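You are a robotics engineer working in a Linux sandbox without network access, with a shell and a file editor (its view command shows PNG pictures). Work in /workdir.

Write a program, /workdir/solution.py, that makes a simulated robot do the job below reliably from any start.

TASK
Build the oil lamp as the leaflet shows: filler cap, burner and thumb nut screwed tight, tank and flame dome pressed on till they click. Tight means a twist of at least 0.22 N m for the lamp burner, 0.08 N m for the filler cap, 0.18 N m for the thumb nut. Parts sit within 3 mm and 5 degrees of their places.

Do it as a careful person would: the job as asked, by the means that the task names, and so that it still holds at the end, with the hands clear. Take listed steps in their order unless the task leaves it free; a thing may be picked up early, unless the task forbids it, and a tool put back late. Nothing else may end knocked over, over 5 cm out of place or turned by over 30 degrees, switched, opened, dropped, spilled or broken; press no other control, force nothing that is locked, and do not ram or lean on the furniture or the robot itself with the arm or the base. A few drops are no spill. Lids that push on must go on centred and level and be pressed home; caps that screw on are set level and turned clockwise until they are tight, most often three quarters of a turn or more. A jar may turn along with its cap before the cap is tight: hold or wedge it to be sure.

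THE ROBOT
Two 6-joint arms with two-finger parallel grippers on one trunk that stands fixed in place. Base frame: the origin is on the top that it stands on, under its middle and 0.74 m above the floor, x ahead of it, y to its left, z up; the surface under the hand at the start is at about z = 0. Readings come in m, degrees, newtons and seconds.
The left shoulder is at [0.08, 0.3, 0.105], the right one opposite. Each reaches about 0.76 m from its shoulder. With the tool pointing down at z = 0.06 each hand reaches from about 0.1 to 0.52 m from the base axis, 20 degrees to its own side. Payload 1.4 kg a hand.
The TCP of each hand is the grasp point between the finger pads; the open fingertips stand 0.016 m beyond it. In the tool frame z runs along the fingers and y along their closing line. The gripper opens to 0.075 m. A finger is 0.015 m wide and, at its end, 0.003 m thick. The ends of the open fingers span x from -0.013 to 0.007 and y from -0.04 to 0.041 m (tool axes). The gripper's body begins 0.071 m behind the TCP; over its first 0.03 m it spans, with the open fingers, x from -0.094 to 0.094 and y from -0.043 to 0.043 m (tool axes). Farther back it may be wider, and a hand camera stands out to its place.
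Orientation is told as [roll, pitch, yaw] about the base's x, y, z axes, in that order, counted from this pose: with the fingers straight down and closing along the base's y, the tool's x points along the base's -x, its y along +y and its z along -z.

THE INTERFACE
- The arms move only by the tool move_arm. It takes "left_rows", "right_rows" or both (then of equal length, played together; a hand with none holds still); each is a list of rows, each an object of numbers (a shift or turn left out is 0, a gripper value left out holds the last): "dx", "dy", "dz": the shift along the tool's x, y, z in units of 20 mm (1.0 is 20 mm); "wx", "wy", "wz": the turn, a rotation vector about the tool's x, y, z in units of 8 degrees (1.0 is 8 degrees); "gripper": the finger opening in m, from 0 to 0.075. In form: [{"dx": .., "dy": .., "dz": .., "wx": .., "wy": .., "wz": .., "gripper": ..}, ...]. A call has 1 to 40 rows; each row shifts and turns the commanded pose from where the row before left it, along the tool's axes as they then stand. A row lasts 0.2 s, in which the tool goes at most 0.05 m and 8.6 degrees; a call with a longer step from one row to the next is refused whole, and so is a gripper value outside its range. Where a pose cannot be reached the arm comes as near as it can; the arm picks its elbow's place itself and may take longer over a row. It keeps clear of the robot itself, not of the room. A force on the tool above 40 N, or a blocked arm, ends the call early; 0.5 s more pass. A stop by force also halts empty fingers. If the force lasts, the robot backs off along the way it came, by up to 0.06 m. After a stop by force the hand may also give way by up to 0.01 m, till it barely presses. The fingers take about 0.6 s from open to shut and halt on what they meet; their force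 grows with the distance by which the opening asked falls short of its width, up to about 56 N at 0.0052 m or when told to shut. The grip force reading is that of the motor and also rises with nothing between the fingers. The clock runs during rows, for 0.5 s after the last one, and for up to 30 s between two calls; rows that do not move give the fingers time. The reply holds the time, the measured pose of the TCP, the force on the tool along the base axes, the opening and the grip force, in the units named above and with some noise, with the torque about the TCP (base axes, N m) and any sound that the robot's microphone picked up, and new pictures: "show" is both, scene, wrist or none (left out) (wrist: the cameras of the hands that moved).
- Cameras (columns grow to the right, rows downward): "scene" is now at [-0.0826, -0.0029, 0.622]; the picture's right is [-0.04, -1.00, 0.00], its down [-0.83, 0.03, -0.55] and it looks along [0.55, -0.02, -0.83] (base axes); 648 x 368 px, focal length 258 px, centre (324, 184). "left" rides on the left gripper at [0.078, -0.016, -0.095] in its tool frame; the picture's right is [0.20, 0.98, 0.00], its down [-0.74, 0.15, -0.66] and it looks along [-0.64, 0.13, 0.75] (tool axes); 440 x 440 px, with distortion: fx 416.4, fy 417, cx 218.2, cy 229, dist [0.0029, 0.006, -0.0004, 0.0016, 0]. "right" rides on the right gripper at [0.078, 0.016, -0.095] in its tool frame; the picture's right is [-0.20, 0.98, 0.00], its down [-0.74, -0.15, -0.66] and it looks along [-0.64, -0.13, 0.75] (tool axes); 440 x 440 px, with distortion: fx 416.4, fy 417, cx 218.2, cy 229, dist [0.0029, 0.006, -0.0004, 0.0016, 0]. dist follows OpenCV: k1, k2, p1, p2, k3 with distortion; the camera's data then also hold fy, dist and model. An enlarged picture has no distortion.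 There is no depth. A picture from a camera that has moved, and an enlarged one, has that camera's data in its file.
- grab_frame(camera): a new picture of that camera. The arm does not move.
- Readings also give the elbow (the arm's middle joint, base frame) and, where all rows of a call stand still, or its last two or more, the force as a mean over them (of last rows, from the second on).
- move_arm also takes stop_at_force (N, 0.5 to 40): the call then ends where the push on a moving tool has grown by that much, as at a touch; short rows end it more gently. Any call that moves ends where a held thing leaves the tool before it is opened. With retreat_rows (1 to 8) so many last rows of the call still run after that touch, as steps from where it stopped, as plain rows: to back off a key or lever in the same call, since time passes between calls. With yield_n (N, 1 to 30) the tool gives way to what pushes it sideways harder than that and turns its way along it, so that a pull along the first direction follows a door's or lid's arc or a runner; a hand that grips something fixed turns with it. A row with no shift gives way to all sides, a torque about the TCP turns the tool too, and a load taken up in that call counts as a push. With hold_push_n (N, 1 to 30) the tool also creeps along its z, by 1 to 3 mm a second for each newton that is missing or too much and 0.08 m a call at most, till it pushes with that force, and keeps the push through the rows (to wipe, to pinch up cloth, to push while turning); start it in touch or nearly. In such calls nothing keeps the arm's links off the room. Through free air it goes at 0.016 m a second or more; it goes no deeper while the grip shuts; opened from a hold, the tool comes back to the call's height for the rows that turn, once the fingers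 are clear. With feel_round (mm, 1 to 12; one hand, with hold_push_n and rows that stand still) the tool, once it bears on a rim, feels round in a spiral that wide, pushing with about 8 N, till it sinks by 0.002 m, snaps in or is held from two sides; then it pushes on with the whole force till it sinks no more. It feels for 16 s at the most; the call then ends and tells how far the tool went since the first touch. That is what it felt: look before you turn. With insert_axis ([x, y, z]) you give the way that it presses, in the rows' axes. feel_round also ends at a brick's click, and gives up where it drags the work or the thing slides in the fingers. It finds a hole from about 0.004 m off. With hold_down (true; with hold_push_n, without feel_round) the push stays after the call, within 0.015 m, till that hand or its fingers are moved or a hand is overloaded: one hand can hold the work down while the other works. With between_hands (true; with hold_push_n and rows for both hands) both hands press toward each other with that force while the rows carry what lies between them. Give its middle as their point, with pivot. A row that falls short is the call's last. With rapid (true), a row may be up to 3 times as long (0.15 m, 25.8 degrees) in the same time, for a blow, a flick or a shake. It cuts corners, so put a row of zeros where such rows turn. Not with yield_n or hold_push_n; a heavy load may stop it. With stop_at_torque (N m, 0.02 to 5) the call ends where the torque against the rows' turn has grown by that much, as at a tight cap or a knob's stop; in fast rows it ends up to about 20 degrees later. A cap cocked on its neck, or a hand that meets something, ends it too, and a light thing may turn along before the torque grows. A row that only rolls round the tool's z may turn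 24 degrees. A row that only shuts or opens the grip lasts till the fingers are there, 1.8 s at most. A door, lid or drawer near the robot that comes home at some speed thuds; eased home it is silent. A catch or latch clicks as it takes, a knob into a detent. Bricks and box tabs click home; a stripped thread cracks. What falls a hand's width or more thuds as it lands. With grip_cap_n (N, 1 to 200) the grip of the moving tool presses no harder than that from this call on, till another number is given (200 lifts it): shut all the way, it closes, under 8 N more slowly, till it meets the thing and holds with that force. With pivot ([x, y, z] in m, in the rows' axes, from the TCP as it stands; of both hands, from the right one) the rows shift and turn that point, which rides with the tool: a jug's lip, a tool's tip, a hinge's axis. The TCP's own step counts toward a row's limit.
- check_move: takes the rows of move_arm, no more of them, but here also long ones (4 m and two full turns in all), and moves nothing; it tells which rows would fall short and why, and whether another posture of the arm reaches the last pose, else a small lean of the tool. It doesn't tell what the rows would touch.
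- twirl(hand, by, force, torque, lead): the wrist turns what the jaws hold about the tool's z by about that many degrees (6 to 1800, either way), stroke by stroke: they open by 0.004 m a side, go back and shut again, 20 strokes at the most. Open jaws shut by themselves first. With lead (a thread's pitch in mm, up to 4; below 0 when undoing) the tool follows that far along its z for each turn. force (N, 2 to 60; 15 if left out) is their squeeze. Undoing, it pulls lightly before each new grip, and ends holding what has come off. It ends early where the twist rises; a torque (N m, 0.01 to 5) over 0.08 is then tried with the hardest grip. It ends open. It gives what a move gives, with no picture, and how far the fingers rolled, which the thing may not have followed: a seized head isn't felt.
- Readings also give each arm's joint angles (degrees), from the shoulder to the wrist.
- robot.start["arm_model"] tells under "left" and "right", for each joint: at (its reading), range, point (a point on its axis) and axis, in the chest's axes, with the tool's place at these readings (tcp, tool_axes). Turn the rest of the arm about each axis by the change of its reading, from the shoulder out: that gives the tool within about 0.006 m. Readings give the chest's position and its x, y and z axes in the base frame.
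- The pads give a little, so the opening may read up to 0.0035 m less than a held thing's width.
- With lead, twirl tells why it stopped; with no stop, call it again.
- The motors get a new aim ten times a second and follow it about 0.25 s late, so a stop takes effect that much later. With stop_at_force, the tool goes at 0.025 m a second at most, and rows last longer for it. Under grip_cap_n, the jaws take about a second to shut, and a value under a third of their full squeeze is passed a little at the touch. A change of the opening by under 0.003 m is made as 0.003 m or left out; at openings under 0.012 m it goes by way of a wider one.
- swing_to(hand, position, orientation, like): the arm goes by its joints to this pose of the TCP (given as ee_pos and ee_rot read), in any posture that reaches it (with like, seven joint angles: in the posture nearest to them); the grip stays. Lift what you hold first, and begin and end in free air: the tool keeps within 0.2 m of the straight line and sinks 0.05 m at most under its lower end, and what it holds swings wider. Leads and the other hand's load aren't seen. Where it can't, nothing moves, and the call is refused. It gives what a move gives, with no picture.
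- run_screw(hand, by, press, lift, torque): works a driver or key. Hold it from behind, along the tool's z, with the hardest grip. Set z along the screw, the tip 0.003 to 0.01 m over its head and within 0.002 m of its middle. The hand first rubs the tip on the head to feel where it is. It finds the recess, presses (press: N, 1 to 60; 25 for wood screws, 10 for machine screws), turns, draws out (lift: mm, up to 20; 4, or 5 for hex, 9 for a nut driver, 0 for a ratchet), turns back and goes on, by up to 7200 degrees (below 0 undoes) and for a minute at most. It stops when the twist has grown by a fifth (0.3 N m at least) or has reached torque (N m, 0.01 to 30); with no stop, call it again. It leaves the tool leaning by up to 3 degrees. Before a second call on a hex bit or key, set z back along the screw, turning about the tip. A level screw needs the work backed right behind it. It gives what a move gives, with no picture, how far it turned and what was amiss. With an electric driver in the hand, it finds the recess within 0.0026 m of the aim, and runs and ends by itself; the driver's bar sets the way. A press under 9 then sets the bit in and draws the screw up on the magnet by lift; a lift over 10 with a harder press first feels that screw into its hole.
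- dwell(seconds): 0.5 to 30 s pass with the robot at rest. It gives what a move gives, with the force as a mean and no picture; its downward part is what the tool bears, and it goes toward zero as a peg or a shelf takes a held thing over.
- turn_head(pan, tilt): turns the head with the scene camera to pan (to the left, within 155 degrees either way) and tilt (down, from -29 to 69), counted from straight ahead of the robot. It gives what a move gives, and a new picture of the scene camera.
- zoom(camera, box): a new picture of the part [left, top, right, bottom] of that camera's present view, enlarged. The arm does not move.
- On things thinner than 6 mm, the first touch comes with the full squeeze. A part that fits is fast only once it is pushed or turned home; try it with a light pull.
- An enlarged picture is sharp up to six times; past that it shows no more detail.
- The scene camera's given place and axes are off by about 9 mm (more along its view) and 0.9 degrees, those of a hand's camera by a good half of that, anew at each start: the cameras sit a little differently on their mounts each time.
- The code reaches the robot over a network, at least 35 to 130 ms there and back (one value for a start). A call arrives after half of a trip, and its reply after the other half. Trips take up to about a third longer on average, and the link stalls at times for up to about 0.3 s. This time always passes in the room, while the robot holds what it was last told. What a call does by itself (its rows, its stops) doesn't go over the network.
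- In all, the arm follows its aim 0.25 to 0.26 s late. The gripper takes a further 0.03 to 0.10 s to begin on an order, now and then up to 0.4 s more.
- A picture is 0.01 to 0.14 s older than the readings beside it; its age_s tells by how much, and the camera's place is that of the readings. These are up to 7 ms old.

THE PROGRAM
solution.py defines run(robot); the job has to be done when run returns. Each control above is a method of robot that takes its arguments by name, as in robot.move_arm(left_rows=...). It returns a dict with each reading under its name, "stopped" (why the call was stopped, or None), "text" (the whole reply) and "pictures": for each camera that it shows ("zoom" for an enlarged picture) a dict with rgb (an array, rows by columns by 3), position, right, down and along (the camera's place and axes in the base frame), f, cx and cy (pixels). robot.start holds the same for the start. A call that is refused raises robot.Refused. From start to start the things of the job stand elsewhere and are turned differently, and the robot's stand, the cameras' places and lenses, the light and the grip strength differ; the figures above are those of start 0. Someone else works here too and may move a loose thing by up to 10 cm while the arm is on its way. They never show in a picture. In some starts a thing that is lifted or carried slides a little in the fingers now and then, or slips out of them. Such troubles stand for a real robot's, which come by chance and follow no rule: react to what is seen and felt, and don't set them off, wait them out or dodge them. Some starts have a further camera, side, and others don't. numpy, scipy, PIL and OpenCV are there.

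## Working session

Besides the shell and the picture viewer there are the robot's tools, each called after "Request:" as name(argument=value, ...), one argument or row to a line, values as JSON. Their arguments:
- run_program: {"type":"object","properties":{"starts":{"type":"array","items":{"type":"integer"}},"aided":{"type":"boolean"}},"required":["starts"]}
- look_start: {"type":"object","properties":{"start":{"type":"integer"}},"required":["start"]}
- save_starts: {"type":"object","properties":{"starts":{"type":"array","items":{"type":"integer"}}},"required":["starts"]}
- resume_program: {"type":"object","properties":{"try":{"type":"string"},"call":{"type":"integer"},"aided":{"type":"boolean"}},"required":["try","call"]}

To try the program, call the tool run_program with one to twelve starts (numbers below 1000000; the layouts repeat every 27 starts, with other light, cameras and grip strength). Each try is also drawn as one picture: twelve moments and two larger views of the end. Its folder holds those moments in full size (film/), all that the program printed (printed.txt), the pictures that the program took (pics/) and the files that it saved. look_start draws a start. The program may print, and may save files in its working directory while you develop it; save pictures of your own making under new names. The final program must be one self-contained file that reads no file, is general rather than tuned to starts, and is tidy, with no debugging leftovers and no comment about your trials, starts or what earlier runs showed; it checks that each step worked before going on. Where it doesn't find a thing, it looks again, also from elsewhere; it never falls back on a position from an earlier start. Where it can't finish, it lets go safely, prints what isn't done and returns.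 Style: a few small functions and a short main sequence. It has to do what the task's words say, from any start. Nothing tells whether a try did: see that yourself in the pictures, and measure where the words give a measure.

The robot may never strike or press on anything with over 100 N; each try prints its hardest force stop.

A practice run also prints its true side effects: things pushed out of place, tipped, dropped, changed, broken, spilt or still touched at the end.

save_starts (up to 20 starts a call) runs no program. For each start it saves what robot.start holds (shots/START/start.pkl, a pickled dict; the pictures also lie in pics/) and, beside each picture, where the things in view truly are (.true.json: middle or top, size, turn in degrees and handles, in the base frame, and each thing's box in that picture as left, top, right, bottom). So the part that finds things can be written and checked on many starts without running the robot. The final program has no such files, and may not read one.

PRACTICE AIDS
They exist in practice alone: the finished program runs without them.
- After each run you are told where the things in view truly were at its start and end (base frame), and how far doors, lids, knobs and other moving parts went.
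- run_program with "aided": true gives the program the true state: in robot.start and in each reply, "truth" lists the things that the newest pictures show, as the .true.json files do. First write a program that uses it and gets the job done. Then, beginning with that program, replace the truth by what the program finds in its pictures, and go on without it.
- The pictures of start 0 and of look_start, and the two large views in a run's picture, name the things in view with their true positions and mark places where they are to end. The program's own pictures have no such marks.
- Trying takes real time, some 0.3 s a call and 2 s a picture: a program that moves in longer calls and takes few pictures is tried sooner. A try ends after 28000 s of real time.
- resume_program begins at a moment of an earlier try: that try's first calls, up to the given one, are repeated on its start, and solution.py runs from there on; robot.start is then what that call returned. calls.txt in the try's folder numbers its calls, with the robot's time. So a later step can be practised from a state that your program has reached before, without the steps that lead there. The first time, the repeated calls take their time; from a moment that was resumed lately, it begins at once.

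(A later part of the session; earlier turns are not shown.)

```bash
cd /workdir; ls; wc -l src/*; ls dev; ls runs | tail -20
```

```text
bak
dev
pics
runs
shots
solution.py
src
start0
      0 src/__pycache__
    280 src/a_geometry.py
    179 src/b_things.py
    417 src/c_vision.py
    262 src/d_arm.py
    315 src/e_shop.py
    333 src/f_job.py
    420 src/g_mount.py
   2206 total
__pycache__
build.py
cal.pkl
cal1.py
cal2.py
cal3.pkl
cal3.py
cal4.py
cal5.pkl
cal5.py
cal_a.pkl
d1.py
d2.py
d3.py
d4.py
dims.py
driver.py
drv.py
e1.py
e2.py
f3.py
fake.py
fake2.py
har.py
i1.py
i2.py
i3.py
i4.py
k0.py
kin.py
kp1.py
kp2.py
kp3.py
l1.py
lib0.py
lint.py
probe_body.py
r1.py
ref.png
s1.py
s2.py
s3.py
s4.py
s4b.py
s5.py
self1.py
sub.py
sum.sh
t1.py
tile.py
tr.sh
022_start6
022_start7
023_start0
023_start1
023_start2
023_start4
024_start10
024_start3
024_start6
024_start7
024_start8
024_start9
025_start7
026_start7
027_start10
027_start11
027_start12
027_start3
027_start6
027_start7wc: src/__pycache__: Is a directory
```

```bash
cd /workdir; cat src/a_geometry.py src/b_things.py
```

```text
"""Builds the oil lamp as the leaflet shows.

Every thing on the table has a mesh whose edges are fitted to the pictures.  One Kalman filter
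holds the places of the things together with the errors of the arms and the cameras, so each
picture improves both.  Lengths are in m (shapes in mm) and angles in degrees.
"""
import collections
import itertools
import re

import cv2
import numpy as np
from scipy.spatial import ConvexHull
from scipy.spatial.distance import cdist
from scipy.spatial.transform import Rotation

cv2.setNumThreads(1)
MM = 1e-3
UP = np.array([0.0, 0.0, 1.0])


class Trouble(Exception):
    """A step did not work out."""


# ---------------------------------------------------------------- poses

def turn(axis, degrees):
    """Pose that turns about the x, y or z axis (0, 1, 2)."""
    c, s = np.cos(np.radians(degrees)), np.sin(np.radians(degrees))
    i, j = (axis + 1) % 3, (axis + 2) % 3
    T = np.eye(4)
    T[i, i], T[i, j], T[j, i], T[j, j] = c, -s, s, c
    return T


def shift(x=0.0, y=0.0, z=0.0):
    T = np.eye(4)
    T[:3, 3] = x, y, z
    return T


def inverse(T):
    out = np.eye(4)
    out[:3, :3] = T[:3, :3].T
    out[:3, 3] = -T[:3, :3].T @ T[:3, 3]
    return out


def carry(T, points):
    return np.asarray(points, float) @ T[:3, :3].T + T[:3, 3]


def nudged(T, step):
    """T turned about its own origin by step[:3] (radians) and shifted by step[3:]."""
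    out = T.copy()
    out[:3, :3] = cv2.Rodrigues(np.array(step[:3], float))[0] @ T[:3, :3]
    out[:3, 3] += step[3:]
    return out


def between(A, B):
    """The step that nudges A into B."""
    return np.r_[Rotation.from_matrix(B[:3, :3] @ A[:3, :3].T).as_rotvec(), B[:3, 3] - A[:3, 3]]


def straight(A, B, step=0.01, angle=4.0):
    """Poses on the straight way from A (left out) to B."""
    d = between(A, B)
    n = int(np.ceil(max(length(d[3:]) / step, np.degrees(length(d[:3])) / angle, 1e-6)))
    return [nudged(A, d * (i + 1) / n) for i in range(n)]


def length(v):
    return np.sqrt(np.sum(np.square(v), axis=-1))


def unit(v):
    return v / np.maximum(length(v), 1e-12)[..., None]


def heading(v):
    return np.degrees(np.arctan2(v[1], v[0]))


def lean(T):
    """Angle between a pose's z axis and the vertical."""
    return np.degrees(np.arccos(np.clip(T[2, 2], -1, 1)))


def wrapped(degrees):
    return (degrees + 180) % 360 - 180


def spun_like(T, other):
    """T turned about its own z axis till it is most like the other pose."""
    M = T[:3, :3].T @ other[:3, :3]
    return T @ turn(2, heading([M[0, 0] + M[1, 1], M[1, 0] - M[0, 1]]))


# ---------------------------------------------------------------- the arms' geometry

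SIDE = {"left": -1, "right": 1}
DOWN = np.diag([-1.0, 1.0, -1.0, 1.0])
LOWEST = np.array([-148.0, -88, 18, -88, 2, -118])
HIGHEST = np.array([173.0, 118, 175, 88, 178, 118])
UPPER_ARM, FOREARM, WRIST, HAND = 0.264, (0.245, 0.06), 0.074, (0.044, 0.0, 0.1663)
LINK_MASSES = np.array([1.24, 0.85, 0.46, 0.35, 0.51])


def base_of(hand):
    return np.array([0.06, -0.3 * SIDE[hand], 0.105])


def chain(hand, q):
    """Pose of the TCP, and a point and the direction of each joint's axis."""
    s = SIDE[hand]
    foot = shift(*base_of(hand)) @ turn(2, s * q[0])
    shoulder = foot @ shift(0.02) @ turn(1, q[1])
    elbow = shoulder @ shift(z=UPPER_ARM) @ turn(1, q[2] - 90)
    pitch = elbow @ shift(FOREARM[0], 0, FOREARM[1]) @ turn(1, q[3] - 90)
    roll = pitch @ shift(z=-WRIST) @ turn(0, -s * (q[4] - 90)) @ turn(2, -s * q[5]) @ DOWN
    points = np.array([T[:3, 3] for T in (foot, shoulder, elbow, pitch, roll, roll)])
    across = foot[:3, 1]
    axes = np.array([s * UP, across, across, across, -s * pitch[:3, 0], s * roll[:3, 2]])
    return roll @ shift(*HAND), points, axes


def tool_pose(hand, q):
    return chain(hand, q)[0]


def joints_for(hand, T):
    """Joint angles that give this pose of the TCP; NaN where it is out of reach."""
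    s = SIDE[hand]
    wrist = T[:3, 3] - T[:3, :3] @ HAND - base_of(hand)
    azimuth = heading(wrist)
    M = turn(2, -azimuth) @ T @ DOWN
    pitch = np.arctan2(M[0, 2], M[2, 2])
    out = np.hypot(*wrist[:2]) - 0.02 + WRIST * np.sin(pitch)
    up = wrist[2] + WRIST * np.cos(pitch)
    fore = np.hypot(*FOREARM)
    cosine = (out ** 2 + up ** 2 - UPPER_ARM ** 2 - fore ** 2) / (2 * UPPER_ARM * fore)
    if abs(cosine) > 1:
        return np.full(6, np.nan)
    bend = np.arccos(cosine)
    shoulder = np.arctan2(out, up) - np.arctan2(fore * np.sin(bend), UPPER_ARM + fore * cosine)
    elbow = bend + np.arctan2(FOREARM[1], FOREARM[0])
    return np.degrees([s * np.radians(azimuth), shoulder, elbow, pitch + np.pi - shoulder - elbow,
                       np.pi / 2 + s * np.arcsin(np.clip(M[1, 2], -1, 1)), -s * np.arctan2(M[1, 0], M[1, 1])])


def joint_room(q):
    """Degrees to the nearest end stop of a joint."""
    return np.nan_to_num(np.minimum(q - LOWEST, HIGHEST - q).min(), nan=-99.0)


def weight_torques(hand, q):
    """What the arm's own weight lays on each joint, in N m."""
    T, points, axes = chain(hand, q)
    middles = np.vstack([(points[1:4] + points[2:5]) / 2, points[4], points[4] + 0.084 * T[:3, 2]])
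    borne = LINK_MASSES * (np.arange(1, 6) >= np.arange(6)[:, None])
    levers = borne @ middles - borne.sum(1)[:, None] * points
    return np.sum(axes * np.cross(levers, -9.81 * UP), axis=1)


def pose_of(position, rpy):
    return shift(*position) @ turn(2, rpy[2]) @ turn(1, rpy[1]) @ turn(0, rpy[0]) @ DOWN


def camera_pose(picture):
    u, _, v = np.linalg.svd(np.array([picture["right"], picture["down"], picture["along"]]).T)
    T = shift(*picture["position"])
    T[:3, :3] = u @ v
    return T


# ---------------------------------------------------------------- meshes

def skin(grid):
    """Solid from a grid of points that closes on itself both ways."""
    here = np.arange(grid.size // 3).reshape(grid.shape[:2])
    beside, above = np.roll(here, -1, 0), np.roll(here, -1, 1)
    across = np.roll(beside, -1, 1)
    return grid.reshape(-1, 3), np.stack([here, beside, across, here, across, above], axis=-1).reshape(-1, 3)


def lathe(profile, at=(0, 0, 0), sides=36):
    """Solid of revolution from a closed, counter-clockwise loop of (radius, height)."""
    r, z = np.array(profile, float).T
    a = (np.arange(sides)[:, None] + 0.5) * 2 * np.pi / sides
    r = np.maximum(r, 0.01) * (np.sqrt(2) if sides == 4 else 1)
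    return skin(np.stack([r * np.cos(a), r * np.sin(a), z + 0 * a], axis=-1) + at)


def loft(sections):
    """Solid through rectangles (z, x from, x to, y from, y to), listed by rising z."""
    rings = np.array([[(x1, y1, z), (x0, y1, z), (x0, y0, z), (x1, y0, z)] for z, x0, x1, y0, y1 in sections], float)
    first, last = (0.999 * ring.mean(0) + 0.001 * ring for ring in rings[[0, -1]])
    return skin(np.array([first, *rings, last]).swapaxes(0, 1))


def hull(points):
    points = np.array(points, float)
    solid = ConvexHull(points)
    a, b, c = points[solid.simplices.T]
    outward = np.sum(np.cross(b - a, c - a) * solid.equations[:, :3], axis=1) > 0
    return points, np.where(outward[:, None], solid.simplices, solid.simplices[:, ::-1])


def corners(xs, ys, zs):
    return np.array(list(itertools.product(xs, ys, zs)), float)


def box(xs, ys, zs, rounding=0.0):
    if not rounding:
        return hull(corners(xs, ys, zs))
    octant = unit(np.array([v for v in itertools.product(range(4), repeat=3) if sum(v) == 3], float))
    signs = corners((-1, 1), (-1, 1), (-1, 1))
    return hull((corners(xs, ys, zs)[:, None] + rounding * signs[:, None] * (octant - 1)).reshape(-1, 3))


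def placed(T, solid):
    return carry(T, solid[0]), solid[1]


class Mesh:
    """Triangles of several solids (given in mm), with the two faces that meet at each edge."""

    def __init__(self, *solids):
        starts = np.cumsum([0] + [len(points) for points, _ in solids])
        self.points = np.vstack([points for points, _ in solids]) * MM
        self.faces = np.vstack([faces + start for (_, faces), start in zip(solids, starts)])
        a, b, c = self.points[self.faces.T]
        normals = np.cross(b - a, c - a)
        self.normals, self.areas, self.middles = unit(normals), length(normals) / 2, (a + b + c) / 3
        ends = np.sort(np.stack([self.faces, np.roll(self.faces, -1, 1)], axis=-1).reshape(-1, 2))
        order = np.lexsort(ends.T)
        self.edges, self.sides = ends[order[::2]], order.reshape(-1, 2) // 3
        self.sharp = np.sum(np.prod(self.normals[self.sides], axis=1), axis=1) < np.cos(np.radians(40))
        self.real = length(self.points[self.edges, :2]).max(1) > 0.05 * MM
        self.centre = (self.points.min(0) + self.points.max(0)) / 2
        self.radius = length(self.points - self.centre).max()

    def facing(self, eye):
        return np.sum(self.normals * (eye - self.middles), axis=1) > 0

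    def outline(self, eye, count):
        """Points spread over the edges that may show from eye: edge numbers and fractions."""
        front = self.facing(eye)[self.sides]
        chosen = np.flatnonzero(self.real & ((front[:, 0] != front[:, 1]) | (self.sharp & front.any(1))))
        a, b = self.points[self.edges[chosen].T]
        seen = length(unit(a - eye) - unit(b - eye))
        ends = np.cumsum(seen)
        along = (np.arange(count) + 0.5) * ends[-1] / count
        i = np.searchsorted(ends, along)
        return chosen[i], 1 - (ends[i] - along) / seen[i]

    def samples(self, count, eye=None):
        """Points spread over the faces, or over those that are turned to eye."""
        slant = 1 if eye is None else np.maximum(np.sum(self.normals * unit(eye - self.middles), axis=1), 0)
        seen = np.cumsum(self.areas * slant)
        faces = self.faces[np.searchsorted(seen, (np.arange(count) + 0.5) * seen[-1] / count)]
        shares = np.random.default_rng(0).dirichlet((1.5, 1.5, 1.5), count)
        return np.sum(self.points[faces] * shares[..., None], axis=1)

    def hides(self, T, points):
        """Which points lie behind the mesh, with T and the points in a camera's frame."""
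        centre = carry(T, self.centre)
        beside = length(np.cross(unit(points), centre)) > self.radius
        hidden = np.zeros(len(points), bool)
        if beside.all():
            return hidden
        a, b, c = carry(T, self.points)[self.faces[self.facing(inverse(T)[:3, 3])].T]
        planes = [np.cross(b, a), np.cross(c, b), np.cross(a, c)]
        rays = points[~beside]
        ray, face = np.nonzero((rays @ planes[0].T >= 0) & (rays @ planes[1].T >= 0) & (rays @ planes[2].T >= 0))
        share = np.sum(a * planes[1], axis=1)[face] / np.sum(rays[ray] * sum(planes)[face], axis=1)
        hidden[np.flatnonzero(~beside)[ray[(1 - share) * length(rays[ray]) > 0.3 * MM]]] = True
        return hidden
from a_geometry import *


# ---------------------------------------------------------------- the things

Step = collections.namedtuple("Step", "host seat clear entry catch play view twist")
STEPS = {  # the seat on the host; heights over it where the part is clear, enters and is caught;
    # side play and the radius to be watched (all in mm); the twist that makes it tight (N m)
    "tank": Step("stand", (0, -32, 10), 30, 14, 9, 1.0, 130, 0),
    "cap": Step("tank", (46, 0, 50), 25, 10, 6.5, 0.8, 45, 0.08),
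    "washer": Step("tank", (-16, 0, 50), 30, 16, 2.5, 1.0, 55, 0),
    "burner": Step("tank", (-16, 0, 53.5), 28, 12.5, 8, 0.8, 55, 0.22),
    "wick": Step("burner", (0, 0, -49.7), 106, 94, 2.5, 1.0, 45, 0),
    "collar": Step("burner", (0, 0, 18), 46, 6, 2, 0.45, 60, 0),
    "dome": Step("burner", (0, 0, 24), 40, 10, 7, 0.6, 50, 0),
    "reflector": Step("stand", (-16, 61, 151), 72, 60, 2.5, 0.6, 90, 0),
    "nut": Step("stand", (-16, 61, 199), 26, 12, 9, 0.6, 45, 0.18),
    "chimney": Step("collar", (0, 0, 4), 52, 16, 3, 1.0, 65, 0),
}
TABLE_TINT = np.array([0.12, -0.13, 4.95])
COLOURS = {  # ranges of log red/green, log green/blue and log brightness, relative to the table's
    "black": ((-0.15, -0.06), (0.1, 0.22), (-1.5, -0.55)),
    "green": ((-1.0, -0.5), (0.25, 0.6), (-1.0, 0.0)),
    "red": ((0.6, 1.3), (0.05, 0.32), (-1.0, -0.1)),
    "brass": ((0.08, 0.35), (0.7, 1.7), (-1.3, 0.1)),
    "copper": ((0.33, 0.65), (0.28, 0.65), (-1.2, -0.1)),
    "cork": ((0.09, 0.18), (0.45, 0.6), (-0.6, 0.1)),
    "wood": ((-0.04, 0.04), (0.34, 0.46), (-0.6, 0.15)),
    "white": ((-0.12, -0.04), (0.16, 0.28), (-0.1, 0.6)),
    "glass": ((-0.13, -0.055), (0.025, 0.1), (-0.45, -0.05)),
    "table": ((-0.02, 0.02), (-0.03, 0.04), (-0.7, 0.3)),
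}


class Thing:
    """A part, a fixture, a hand or a camera, posed in its parent's frame."""

    def __init__(self, name, mesh=None, colour=None, blocks=()):
        self.name, self.mesh, self.colour, self.blocks = name, mesh, colour, list(blocks)
        self.parent = self.local = self.slot = self.q = self.table = self.lens = None
        self.mounted = False

    def known(self):
        return self.q is not None or (self.local is not None and (self.parent is None or self.parent.known()))

    def in_lamp(self):
        return self.name == "stand" or (self.parent is not None and self.parent.in_lamp())


def block(xs, ys, zs, T=np.eye(4), rounded=False):
    """A box (mm) that the arms keep clear of."""
    low, high = np.array([xs, ys, zs], float).T * MM
    return T @ shift(*(low + high) / 2), (high - low) / 2, rounded


def drum(radius, zs, x=0, y=0, T=np.eye(4)):
    """An upright cylinder (mm) that the arms keep clear of."""
    return block((x - radius, x + radius), (y - radius, y + radius), zs, T, True)


def make_stand():
    def clip(T, half, out):
        return placed(T, loft([(z, -half, half, out + lead, out + 3) for z, lead in ((5, 0), (18, 0), (23.5, 2.9))]))

    bay = shift(0, -32)
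    clips = [clip(bay @ turn(2, a) @ shift(x), 12, 29.8) for a in (0, 180) for x in (-42, 42)]
    clips += [clip(bay @ turn(2, a), 16.8, 66.1) for a in (90, 270)]
    post = lathe([(0, 5), (7, 5), (7, 151), (4, 151), (4, 197.4), (2.9, 199.2), (0, 199.2)], (-16, 61, 0), 4)
    stud = lathe([(0, 190), (2.95, 190), (2.95, 210), (2, 211), (0, 211)], (-16, 61, 0), 16)
    return Thing("stand", Mesh(box((-81, 81), (-79, 79), (0, 10), 1.5), post, stud, *clips), "black",
                 [block((-81, 81), (-79, 79), (0, 10)), block((-69, 69), (-62, -2), (10, 23.5)),
                  block((-23, -9), (54, 68), (10, 151)), block((-20, -12), (57, 65), (151, 211))])


def make_tank():
    neck = lathe([(7.7, 40), (16.9, 40), (16.9, 64.2), (15.1, 66), (7.7, 66)], (-16, 0, 0))
    filler = lathe([(5.4, 40), (7.7, 40), (7.7, 59), (6.6, 60), (5.4, 60)], (46, 0, 0), 24)
    return Thing("tank", Mesh(box((-65, 65), (-29, 29), (0, 49.9), 3.5), neck, filler), "green",
                 [block((-65, 65), (-29, 29), (0, 50)), drum(17, (50, 66), -16), drum(8, (50, 60), 46)])


DISH = turn(0, 90) @ shift(0, -0.0069)
SLEEVE = [lathe([(4.25, 0), (7.75, 0), (7.75, 48.1), (4.25, 48.1)], sides=4), box((-6, 6), (-29.6, -7), (0.1, 3.4))]


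def make_reflector():
    facing = turn(0, 90)
    dish = lathe([(0, 29.3), (25, 31.1), (50, 36.5), (50, 37.6), (25, 32.2), (0, 30.4)], (0, -6.9, 0), 24)
    return Thing("reflector", Mesh(*SLEEVE, placed(facing, dish)), "mirror",
                 [block((-8, 8), (-8, 8), (0, 48)), drum(50, (35, 38), T=DISH), drum(35, (29, 35), T=DISH)])


def make_rack():
    socket = lathe([(5.5, 5), (13, 5), (13, 38.5), (5.5, 38.5)], sides=20)
    peg = lathe([(0, 5), (7, 5), (7, 69), (3.9, 69), (3.9, 98), (0, 98)], (-80, 25, 0), 4)
    rails = [((x - 2, x + 2), (-17, 17), (5, 18)) for x in (50, 90)]
    board = ((-124, 114), (-43, 43), (0, 8))
    return Thing("rack", Mesh(box(*board, 1.5), socket, peg, *(box(*rail) for rail in rails)), "wood",
                 [block(*board), drum(13, (8, 38.5)), block((-87, -73), (18, 32), (8, 98)), *(block(*r) for r in rails)])


def make_leaflet():
    sheet = hull([(x, y + dy, z) for x in (-210, 210) for y, z in ((-95, 1.5), (55.5, 262)) for dy in (0, 1)])
    leaning = shift(0, -0.096) @ turn(0, -30)
    return Thing("leaflet", Mesh(sheet), "white",
                 [block((-210, 210), (0, 80), (0, 305), leaning), block((-210, 210), (-10, 100), (0, 150))])


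def make_trunk():
    drums = [(55, (0, 15), 0, 0), (42, (0, 700), -12, 0), (60, (0, 150), 60, 300), (60, (0, 150), 60, -300)]
    solids = [lathe([(0, 0), (r, 0), (r, min(top, 300)), (0, min(top, 300))], (x, y, 0), 12) for r, (_, top), x, y in drums]
    return Thing("trunk", Mesh(*solids), "black", [drum(r + 5, *rest) for r, *rest in drums])


def make_plates():
    plates = [((22, 98), (y - 100, y + 100), (0, 6)) for y in (-300, 300)]
    return Thing("base plates", Mesh(*(box(*plate) for plate in plates)), "black", [block(*plate) for plate in plates])


def make_round(name, colour, profile, *drums, sides=36):
    return Thing(name, Mesh(lathe(profile, sides=sides)), colour, [drum(r, (z0, z1)) for r, z0, z1 in drums])


def make_things():
    return [
        make_leaflet(), make_stand(), make_tank(), make_rack(),
        make_round("cap", "red", [(0, 0), (12.4, 0), (12.4, 10.9), (12.2, 10.9), (12.2, 13.1), (12, 13.8),
                                  (11.5, 14.3), (10.8, 14.5), (0, 14.5)], (12.5, 0, 15)),
        make_round("washer", "cork", [(17.75, 0), (25, 0), (25, 3.5), (17.75, 3.5)], (25, 0, 3.5)),
        make_round("burner", "brass", [(0, 0), (22, 0), (22, 18), (16, 18), (16, 24), (13, 24), (13, 33), (12, 34),
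                                       (8, 34), (8, 44), (6.75, 44), (5.5, 38), (5.5, 20), (0, 20)],
                   (22, 0, 18), (16, 18, 24), (13, 24, 34), (8, 34, 44)),
        make_round("wick", "white", [(0, 0), (3, 0), (4.55, 3), (4.55, 101), (3, 104), (0, 104)], (4.5, 0, 104), sides=16),
        make_round("collar", "brass", [(16.6, 0), (29, 0), (29, 19.1), (28.1, 19.6), (26.2, 16), (26.2, 4), (16.6, 4)],
                   (29, 0, 20)),
        make_round("dome", "copper", [(7, 0), (18, 0), (18, 25), (15.2, 34), (9.05, 39.2), (7, 38.15)], (18, 0, 39)),
        make_round("nut", "brass", [(3.3, 0), (7.5, 0), (7.5, 4.2), (12.8, 4.2), (12.8, 14), (3.3, 14)], (13, 0, 14)),
        make_round("chimney", "glass", [(0, 0), (25.4, 0), (25.4, 25.5), (33.2, 43.5), (36, 60.5), (32.6, 78.3),
                                        (22.5, 104.8), (19.9, 119.5), (19.9, 160), (0, 160)],
                   (26, 0, 28), (36, 28, 85), (30, 85, 100), (23, 100, 115), (20, 115, 160)),
        make_reflector(),
    ]


FINGER = [(-62, -70, 5.9, 1.8, 24.9), (-54.3, -66.6, 6.4, 3.3, 24.9), (-42, -55.7, 6.4, 2.55, 19.8),
          (-12.2, -29.2, 6.4, 0.75, 7.4), (6.1, -13.1, 6.2, 0, 4.2), (16, -4.9, 5.5, 0.2, 2.9)]


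def finger_mesh(gap):
    """Both fingers; only their outer part has edges true enough to be fitted."""
    half = gap / MM / 2
    mesh = Mesh(loft([(z, x0, x1, half + y0, half + y1) for z, x0, x1, y0, y1 in FINGER]),
                loft([(z, x0, x1, -half - y1, -half - y0) for z, x0, x1, y0, y1 in FINGER]))
    mesh.real = mesh.points[mesh.edges, 2].min(1) > -0.045
    return mesh


FINGER_BALLS = np.array([(x, y, z, r) for z, y, r, xs in (
    (13, 1.5, 3, (3, -3)), (5, 2, 3.5, (3, -4, -10)), (-3, 2.5, 4, (2, -8, -17)), (-12, 4, 5, (1, -11, -24)),
    (-25, 7, 8, (-1, -17, -33)), (-41, 11, 10, (-4, -25, -46)), (-59, 14, 12, (-6, -32, -58, -84))) for x in xs]) * MM
BODY_BALLS = np.array([(x, y, -92, 23) for x in (-72, -44, -16) for y in (-24, 24)]
                      + [(-44, 0, z, 38) for z in (-125, -160)]) * MM
STALK_BALLS = np.array([(82, 16, -102, 23), (55, 11, -112, 12), (30, 7, -120, 12), (5, 3, -128, 12)]) * MM
LINK_BALLS = [(1, 2, 0.5, 45), (1, 2, 0.75, 45), (2, 3, 0, 60), (2, 3, 0.25, 55), (2, 3, 0.5, 50), (2, 3, 0.75, 50),
              (3, 4, 0, 55), (3, 4, 1, 45)]


def hand_balls(hand, gap):
    """Balls (x, y, z, radius) that cover the gripper and its camera, in the tool's frame."""
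    finger = FINGER_BALLS + (0, gap / 2, 0, 0)
    return np.vstack([finger, finger * (1, -1, 1, 1), BODY_BALLS, STALK_BALLS * (1, SIDE[hand], 1, 1)])


def arm_balls(hand, q, balls):
    """Those balls, and others along the arm's links and round its wrist motor, in the base frame."""
    T, joints, axes = chain(hand, q)
    links = [(*joints[a] + share * (joints[b] - joints[a]), r * MM) for a, b, share, r in LINK_BALLS]
    motor = [(*joints[i] - 0.06 * SIDE[hand] * axes[4], 0.04) for i in (3, 4)]
    return np.vstack([np.c_[carry(T, balls[:, :3]), balls[:, 3]], motor, links])
```

```bash
cd /workdir; cat src/c_vision.py
```

```text
from b_things import *


# ---------------------------------------------------------------- pictures

class Picture:
    """A picture without distortion from the camera that the Thing `camera` stands for."""

    def __init__(self, camera, data):
        self.camera, self.f, self.centre = camera, float(data["f"]), np.array([data["cx"], data["cy"]], float)
        self.rgb = cv2.GaussianBlur(np.asarray(data["rgb"], np.float32), (0, 0), 0.8)
        self.size = np.array(self.rgb.shape[1::-1])
        grey = self.rgb.mean(2, keepdims=True)
        vivid = 2 * self.rgb - 1.3 * grey
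        scale = 0.5 / (cv2.GaussianBlur(grey, (0, 0), 2.5)[..., None] + 40)
        self.slopes = [cv2.Sobel(vivid, -1, *way, ksize=1) * scale for way in ((1, 0), (0, 1))]
        self.faint = 0.012 + 2 * np.median(np.hypot(*map(length, self.slopes)))
        self.maps = {}

    def pixels(self, points):
        return points[..., :2] / np.maximum(points[..., 2:], 1e-3) * self.f + self.centre

    def holds(self, uv, border=2):
        return np.all((uv >= border) & (uv < self.size - border), axis=-1)

    def read(self, image, uv):
        """The image's values at an array of pixel places."""
        flat = uv.reshape(-1, 2).astype(np.float32)
        rows = np.resize(flat, (len(flat) // 1024 + 1, 1024, 2))
        values = cv2.remap(image, rows, None, cv2.INTER_LINEAR).reshape(-1, *image.shape[2:])
        return values[:len(flat)].reshape(uv.shape[:-1] + image.shape[2:])

    def steps(self, uv, normals, reach):
        """Edges met within reach along each normal: their offsets and strengths (0 to 1)."""
        offsets = np.arange(-reach, reach + 1.0)
        along = normals[:, ::-1] * (1, -1)
        lines = uv[:, None] + offsets[:, None] * normals[:, None]
        gx, gy = (sum(self.read(g, lines + k * along[:, None]) for k in (-2, 0, 2)) / 3 for g in self.slopes)
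        nx, ny = normals.T[..., None, None]
        size, askew = length(gx * nx + gy * ny), length(gx * ny - gy * nx)
        before, here, after = size[:, :-2], size[:, 1:-1], size[:, 2:]
        strength = np.maximum(here - 1.5 * askew[:, 1:-1], 0) * ((here > before) & (here >= after))
        fraction = 0.5 * (after - before) / np.maximum(2 * here - before - after, 1e-9)
        return offsets[1:-1] + np.clip(fraction, -0.5, 0.5), strength ** 2 / (strength ** 2 + self.faint ** 2)

    def grain(self, blur):
        """The direction of the edges near each pixel, as cosine and sine of its double."""
        if blur not in self.maps:
            gx, gy = self.slopes
            xx, yy, xy = (np.sum(a * b, axis=2) for a, b in ((gx, gx), (gy, gy), (gx, gy)))
            pair = np.dstack([xx - yy, 2 * xy]) / (xx + yy + self.faint ** 2)[..., None]
            self.maps[blur] = cv2.GaussianBlur(pair, (0, 0), blur) * np.hypot(1, 0.7 * blur)
        return self.maps[blur]

    def erase(self, uv):
        """Wipes out the edges at these pixels, so that no other thing is matched to them."""
        keep = np.ones(self.rgb.shape[:2], np.float32)
        keep[uv[:, 1].astype(int), uv[:, 0].astype(int)] = 0
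        keep = cv2.erode(keep, np.ones((5, 5), np.uint8))[..., None]
        self.slopes, self.maps = [slopes * keep for slopes in self.slopes], {"tints": self.tints()}

    def tints(self):
        """Red against green, green against blue and brightness, all relative to the table's."""
        if "tints" not in self.maps:
            r, g, b = np.log(self.rgb + 8).transpose(2, 0, 1)
            tints = np.dstack([r - g, g - b, (r + g + b) / 3])
            table = (tints[..., 0] > 0) & (tints[..., 1] < -0.06) & (self.rgb.mean(2) > 60)
            if table.mean() > 0.1 or self.camera.table is None:
                self.camera.table = np.median(tints[table], axis=0) if table.any() else TABLE_TINT
            self.maps["tints"] = tints - self.camera.table.astype(np.float32)
        return self.maps["tints"]

    def likeness(self, colour):
        """How well each pixel suits a colour (0 to 1); a mirror may show any."""
        if colour == "mirror":
            return 1 - 0.4 * self.likeness("table")
        if colour not in self.maps:
            low, high = np.array(COLOURS[colour], np.float32).T
            beyond = np.maximum(np.maximum(low - self.tints(), self.tints() - high), 0) / np.float32([0.04, 0.04, 0.15])
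            self.maps[colour] = np.exp(-0.5 * np.sum(beyond ** 2, axis=2))
        return self.maps[colour]


# ---------------------------------------------------------------- what is known

JOINT_OFFSETS = np.radians([1.2, 0.7, 0.7, 2.2, 1.0, 2.5])
JOINT_GIVE = np.radians([0, 0.035, 0.05, 0.55, 0.7, 0])
JOINT_SLACK = np.radians([0.06, 0.06, 0.06, 0.1, 0.1, 0.1])
EDGE_BIAS = 0.15 * MM  # a thing may look this much stouter or slimmer, which makes its size a poor gauge of depth


def doubt(tilt=0.0, yaw=0.0, across=0.0, up=0.0):
    """Standard deviations of a pose, from degrees and mm."""
    return np.r_[np.radians([tilt, tilt, yaw]), np.array([across, across, up]) * MM]


def skew(v):
    return np.array([[0, -v[2], v[1]], [v[2], 0, -v[0]], [-v[1], v[0], 0]])


class World:
    """The things, and a Kalman filter over the errors of their poses and of the arms' joints."""

    def __init__(self):
        self.things = {}
        self.x = np.zeros(0)
        self.P = np.zeros((0, 0))

    def add(self, thing, size=6):
        thing.slot = slice(len(self.x), len(self.x) + size)
        self.x, self.P = np.pad(self.x, (0, size)), np.pad(self.P, (0, size))
        self.things[thing.name] = thing
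        return thing

    def add_hand(self, name, q):
        hand = self.add(Thing(name), 18)
        hand.q = q
        self.forget(hand, np.r_[JOINT_OFFSETS, 0.25 * JOINT_GIVE, JOINT_SLACK])
        self.x[hand.slot][6:12] = JOINT_GIVE
        return hand

    def forget(self, thing, sigma):
        self.x[thing.slot], self.P[thing.slot], self.P[:, thing.slot] = 0, 0, 0
        self.loosen(thing, sigma)

    def loosen(self, thing, sigma):
        """Adds doubt; what is held turns about the pads."""
        root = np.diag(sigma)
        if thing.name in STEPS and thing.parent and thing.parent.q is not None:
            root[3:, :3] = -skew(thing.local[:3, 3]) @ root[:3, :3]
        self.P[thing.slot, thing.slot] += root @ root.T

    def put(self, thing, T, sigma, parent=None):
        """The thing is at T in its parent's frame, give or take sigma."""
        thing.parent, thing.local = parent, T
        self.forget(thing, sigma)

    def hand_over(self, thing, parent, sigma):
        """The thing stays where it is and moves with another parent from now on."""
        self.put(thing, inverse(self.pose(parent)) @ self.pose(thing), sigma, parent)

    def moved(self, hand, q):
        """New readings of an arm: the farther it went, the more its slack has changed."""
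        way = np.abs(q - hand.q)
        keep = np.exp(-np.minimum(way, 1) * 0.15 - way.max() / 40)
        slack = np.arange(hand.slot.stop - 6, hand.slot.stop)
        self.x[slack] *= keep
        self.P[slack] *= keep[:, None]
        self.P[:, slack] *= keep
        self.P[slack, slack] += (1 - keep ** 2) * JOINT_SLACK ** 2
        hand.q = q

    def age(self, camera):
        """A little fresh doubt before each picture keeps the filter willing to learn."""
        self.loosen(camera, doubt(0.02, 0.02, 0.04, 0.04))
        if camera.parent:
            self.loosen(camera.parent, np.r_[0.015 * JOINT_OFFSETS, np.zeros(12)])

    def joint_errors(self, hand, q):
        offset, give, slack = self.x[hand.slot].reshape(3, 6)
        return np.degrees(offset + give * weight_torques(hand.name, q) + slack)

    def placed(self):
        return [thing for thing in self.things.values() if thing.local is not None and thing.known()]

    def pose(self, thing):
        if thing is None:
            return np.eye(4)
        if thing.q is not None:
            return tool_pose(thing.name, thing.q + self.joint_errors(thing, thing.q))
        return self.pose(thing.parent) @ nudged(thing.local, self.x[thing.slot])

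    def seen_from(self, other, thing):
        return inverse(self.pose(other)) @ self.pose(thing)

    def twists(self, thing):
        """How each state turns and shifts the thing, about the base's origin."""
        if thing is None:
            return np.zeros((6, len(self.x)))
        J = self.twists(thing.parent)
        if thing.q is not None:
            _, points, axes = chain(thing.name, thing.q + self.joint_errors(thing, thing.q))
            joints = np.vstack([axes.T, np.cross(points, axes).T])
            J[:, thing.slot] = np.hstack([joints, joints * weight_torques(thing.name, thing.q), joints])
        else:
            R = self.pose(thing.parent)[:3, :3]
            J[:, thing.slot] = np.block([[R, 0 * R], [skew(self.pose(thing)[:3, 3]) @ R, R]])
        return J

    def relative_twists(self, other, thing):
        """The same relative to another thing, in that one's frame."""
        T = inverse(self.pose(other))
        R = T[:3, :3]
        return np.block([[R, 0 * R], [skew(T[:3, 3]) @ R, R]]) @ (self.twists(thing) - self.twists(other))

    # ------------------------------------------------------------ fitting

    def arms_before(self, camera):
        """Middles (camera frame) and radii of the balls that cover the arms before a camera."""
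        balls = np.vstack([arm_balls(hand.name, hand.q + self.joint_errors(hand, hand.q),
                                     hand_balls(hand.name, 0)[2 * len(FINGER_BALLS):])
                           for hand in self.things.values() if hand.q is not None and hand is not camera.parent])
        at = carry(inverse(self.pose(camera)), balls[:, :3])
        return at[at[:, 2] > 0.02], balls[at[:, 2] > 0.02, 3]

    def in_sight(self, picture, points):
        """Which points (camera frame) are in the picture with nothing known before them."""
        seen = picture.holds(picture.pixels(points), 4) & (points[:, 2] > 0.02)
        for thing in self.placed():
            if thing.mesh and thing.colour != "glass":
                seen[seen] = ~thing.mesh.hides(self.seen_from(picture.camera, thing), points[seen])
        at, radii = self.arms_before(picture.camera)
        before = length(at) < length(points)[:, None]
        return seen & ~np.any(before & (length(np.cross(unit(points)[:, None], at)) < radii), axis=1)

    def edge_points(self, picture, thing, count=400):
        """Visible points on the thing's edges, in its own frame, with their normals in the picture."""
        T = self.seen_from(picture.camera, thing)
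        points, normals = edge_points(picture, thing.mesh, T, 8 * count)
        inside = np.flatnonzero(picture.holds(picture.pixels(carry(T, points))))
        inside = inside[::len(inside) // count + 1]
        seen = inside[self.in_sight(picture, carry(T, points[inside]))]
        return points[seen], normals[seen]

    def slide(self, picture, thing):
        """Coarse match: moves the estimate across the picture to where its edges suit best."""
        points, normals = self.edge_points(picture, thing, 200)
        if len(points) < 12:
            return
        at = carry(self.seen_from(picture.camera, thing), points)
        G = self.relative_twists(picture.camera, thing)
        middle = at.mean(0)
        H = picture.f / middle[2] * np.c_[np.eye(2), -middle[:2] / middle[2]] @ np.c_[-skew(middle), np.eye(3)] @ G
        S = H @ self.P @ H.T + np.eye(2)
        reach = np.minimum(3.5 * np.sqrt(np.diag(S)), 200)
        step = max(1.5, reach.max() / 30)
        shifts = corners(*(np.arange(-(r // step), r // step + 1) * step for r in reach), [0])[:, :2]
        gain = self.P @ H.T @ np.linalg.inv(S)
        twists = shifts @ (G @ gain).T
        uv = picture.pixels(at + np.cross(twists[:, None, :3], at) + twists[:, None, 3:])
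        score = match(picture, uv, normals, round(step)) - 0.005 * np.sum(shifts @ np.linalg.inv(S) * shifts, axis=1)
        self.x = self.x + gain @ shifts[np.argmax(score)]

    def refine(self, picture, thing, prior, widths):
        """Pulls the thing's edges onto the picture's, with ever less tolerance; gives their support."""
        points, normals = self.edge_points(picture, thing)
        if len(points) < 25:
            return None
        at = carry(self.seen_from(picture.camera, thing), points)
        start = picture.pixels(at)
        noise = np.hypot(0.7, 0.2 * MM * picture.f / at[:, 2].mean())
        offsets, strengths = picture.steps(start, normals, int(3 * noise * widths[0]) + 2)
        for width in widths:
            at = carry(self.seen_from(picture.camera, thing), points)
            gaps = offsets - np.sum((picture.pixels(at) - start) * normals, axis=1)[:, None]
            near = strengths * np.exp(-0.5 * (gaps / (noise * width)) ** 2)
            gap, support = np.take_along_axis(gaps, near.argmax(1)[:, None], 1)[:, 0], near.max(1)
            pull = picture.f / at[:, 2:] * np.c_[normals, -np.sum(normals * at[:, :2], axis=1) / at[:, 2]]
            A = np.c_[np.cross(at, pull), pull]
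            weights = support / (support + 0.2) * min(1, 40 / len(points)) / (noise ** 2 * max(width, 1))
            swelling = pull @ unit(at.mean(0))
            swelling *= EDGE_BIAS * picture.f / at[:, 2].mean() / (np.median(np.abs(swelling)) + 1e-9)
            weighted = A.T * weights - np.outer(A.T @ (weights * swelling), weights * swelling) / (1 + weights @ swelling ** 2)
            G, information = self.relative_twists(picture.camera, thing), weighted @ A
            gain = self.P @ G.T @ np.linalg.inv(np.eye(6) + information @ G @ self.P @ G.T)
            self.x = prior + gain @ weighted @ (gap + A @ G @ (self.x - prior))
        return support.mean(), self.P - gain @ information @ G @ self.P

    def fit(self, picture, thing, least=0.45, wide=6.0):
        """Fits the thing to the picture and keeps the result if it is good; gives its quality."""
        prior, middle = self.x, carry(self.seen_from(picture.camera, thing), thing.mesh.centre)
        if not picture.holds(picture.pixels(middle), -picture.f * thing.mesh.radius / max(middle[2], 0.02)):
            return 0.0
        self.slide(picture, thing)
        for widths in ([wide, wide, 0.7 * wide, 0.5 * wide], [0.5 * wide, 2, 2, 1.5], [1.5, 1, 1, 1]):
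            result = self.refine(picture, thing, prior, widths)
            if result is None:
                self.x = prior
                return 0.0
        quality, P = result
        change = self.x - prior
        surprise = change @ np.linalg.pinv(self.P, 1e-10, hermitian=True) @ change
        if quality < least or surprise > 40:
            self.x = prior
            return 0.0
        self.P = (P + P.T) / 2
        return quality

    def refit(self, picture, thing, least, loose, doubts):
        """Fits a thing that may have moved with the loose one by one of these doubts; a larger one must fit clearly better."""
        saved, best = (self.x, self.P), (0.0, self.x, self.P)
        for sigma in doubts:
            self.x, self.P = saved[0], saved[1].copy()
            self.loosen(loose, sigma)
            quality = self.fit(picture, thing, least)
            if quality > 1.12 * best[0]:
                best = quality, self.x, self.P
        quality, self.x, self.P = best
        return quality

    def respin(self, picture, thing):
        """The reflector's dish looks alike at every turn: takes the turn at which the sleeve shows best, and tells how well."""
        start, sleeve, options = self.seen_from(thing.parent, thing), Mesh(*SLEEVE), []
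        self.x = self.x.copy()
        self.x[thing.slot] = 0
        for angle in range(-60, 61, 5):
            thing.local = start @ DISH @ turn(2, angle) @ inverse(DISH)
            T = self.seen_from(picture.camera, thing)
            points, normals = edge_points(picture, sleeve, T, 150)
            seen = self.in_sight(picture, carry(T, points))
            suits = match(picture, picture.pixels(carry(T, points[seen])), normals[seen], 1.5) if seen.any() else 0
            options.append((np.sqrt(seen.mean()) * (suits - 0.1) - 0.02 * bool(angle) - abs(angle) / 1500, angle, thing.local))
        score, angle, thing.local = max(options, key=lambda option: option[0])
        if angle:
            self.loosen(thing, doubt(3, 3, 1, 1))
            self.fit(picture, thing, 0.2)
        return score

    # ------------------------------------------------------------ searching

    def showing(self, picture, thing):
        """Pixels that show the thing, and which share they are of all that it turns to the camera."""
        T = self.seen_from(picture.camera, thing)
        points = carry(T, thing.mesh.samples(150, inverse(T)[:3, 3]))
        seen = self.in_sight(picture, points)
        return picture.pixels(points[seen]), seen.sum() / max(np.sum(~thing.mesh.hides(T, points)), 1)

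    def colour_share(self, picture, thing):
        """How much of the thing shows with the colour that it should have."""
        uv, share = self.showing(picture, thing)
        return picture.read(picture.likeness(thing.colour), uv).mean() * min(share / 0.6, 1) if len(uv) else 0.0

    def covered(self, picture):
        """Mask of the pixels that show the arms or a known thing on which nothing lies."""
        mask = np.zeros(picture.rgb.shape[:2], np.uint8)
        for at, radius in zip(*self.arms_before(picture.camera)):
            cv2.circle(mask, picture.pixels(at).astype(int).tolist(), int(picture.f * radius * length(at) / at[2] ** 2), 1, -1)
        for thing in self.placed():
            if thing.mesh and thing.name != "rack":
                points = carry(self.seen_from(picture.camera, thing), thing.mesh.points)
                for face in thing.mesh.faces[np.all(points[thing.mesh.faces, 2] > 0.02, axis=1)]:
                    cv2.fillConvexPoly(mask, picture.pixels(points[face]).astype(np.int32), 1)
        return cv2.dilate(mask, np.ones((7, 7), np.uint8))

    def explain(self, picture, thing):
        """Takes a known thing's edges out of the picture."""
        points = self.edge_points(picture, thing, int(8000 * thing.mesh.radius) + 300)[0]
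        picture.erase(picture.pixels(carry(self.seen_from(picture.camera, thing), points)))

    def guesses(self, picture, thing, rests, spots, step):
        """Scores and poses, best first, of the thing lying in one of the rests at one of the spots."""
        view = inverse(self.pose(picture.camera))
        mesh, likeness, fresh = thing.mesh, picture.likeness(thing.colour), 1 - np.float32(0.6) * self.covered(picture)
        middles = carry(view, spots + carry(rests[0], mesh.centre))
        if not len(spots) or middles[:, 2].max() < 0.03:
            return []
        scale = picture.f / np.median(middles[middles[:, 2] > 0.03, 2])
        nearby = cv2.blur(likeness, (int(1.2 * mesh.radius * scale) + 1,) * 2)
        spots = spots[(picture.read(nearby, picture.pixels(middles)) > 0.06) & (middles[:, 2] > 0.03)]
        cell = np.unique(spots // (0.16 * picture.f / scale), axis=0, return_inverse=True)[1].ravel()
        found = []
        for group, rest in itertools.product([spots[cell == c] for c in np.unique(cell)], rests):
            T = view @ shift(*group.mean(0)) @ rest
            eye, moves = inverse(T)[:3, 3], (group - group.mean(0))[:, None] @ view[:3, :3].T
            inside = carry(T, mesh.samples(40, eye))
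            colour = picture.read(likeness, picture.pixels(inside[~mesh.hides(T, inside)] + moves)).mean(1)
            good = np.flatnonzero(colour > max(0.12, 0.5 * colour.max()))
            if len(good):
                points, normals = edge_points(picture, mesh, T, 120)
                seen = ~mesh.hides(T, carry(T, points))
                uv = picture.pixels(carry(T, points[seen]) + moves[good])
                score = match(picture, uv, normals[seen], int(np.ceil(0.7 * step * scale))) + 0.3 * colour[good]
                score *= picture.read(fresh, uv).mean(1)
                found.append((score.max(), shift(*group[good[score.argmax()]]) @ rest))
        return sorted(found, key=lambda guess: -guess[0])

    def search(self, picture, thing, rests, spots, step, doubt_of, tries):
        """Tries the best guesses in turn; gives the merit and the fitted pose of each."""
        saved = self.x.copy(), self.P.copy(), thing.parent, thing.local
        tried, results = [], []
        for _, T in self.guesses(picture, thing, rests, spots, step):
            if len(tried) < tries and all(apart(thing.mesh, T, other) > 0.3 * thing.mesh.radius for other in tried):
                tried.append(T)
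                self.put(thing, T, doubt_of(thing, T))
                quality = self.fit(picture, thing, 0.2)
                if quality > 0.35 and thing.name == "reflector":
                    quality += self.respin(picture, thing)
                if quality and plausible(thing.mesh, T, self.pose(thing)):
                    results.append((quality * (0.4 + 0.6 * self.colour_share(picture, thing)), self.pose(thing)))
                self.x, self.P, thing.parent, thing.local = saved[0].copy(), saved[1].copy(), *saved[2:]
        return sorted(results, key=lambda result: -result[0])


def apart(mesh, A, B):
    """How far the mesh's points lie apart in two poses, on average."""
    return length(carry(A, mesh.points[::7]) - carry(B, mesh.points[::7])).mean()


def plausible(mesh, guess, fitted):
    """Whether a fitted pose still rests about as the guess did."""
    sunk = carry(guess, mesh.points)[:, 2].min() - carry(fitted, mesh.points)[:, 2].min()
    return abs(sunk) < 0.012 and length(guess[2, :3] - fitted[2, :3]) < 0.3


def edge_points(picture, mesh, T, count):
    """Points on the edges of a mesh posed at T before the camera, and their normals in the picture."""
    edges, fractions = mesh.outline(inverse(T)[:3, 3], count)
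    a, b = mesh.points[mesh.edges[edges].T]
    along = unit(picture.pixels(carry(T, b)) - picture.pixels(carry(T, a)))
    return a + fractions[:, None] * (b - a), along[:, ::-1] * (1, -1)


def match(picture, uv, normals, blur):
    """How well edges with these normals suit the picture, for each set of pixel places."""
    nx, ny = normals.T
    return np.mean(np.minimum(np.sum(picture.read(picture.grain(blur), uv) * np.c_[nx * nx - ny * ny, 2 * nx * ny],
                                     axis=-1), 0.8), axis=-1)
```

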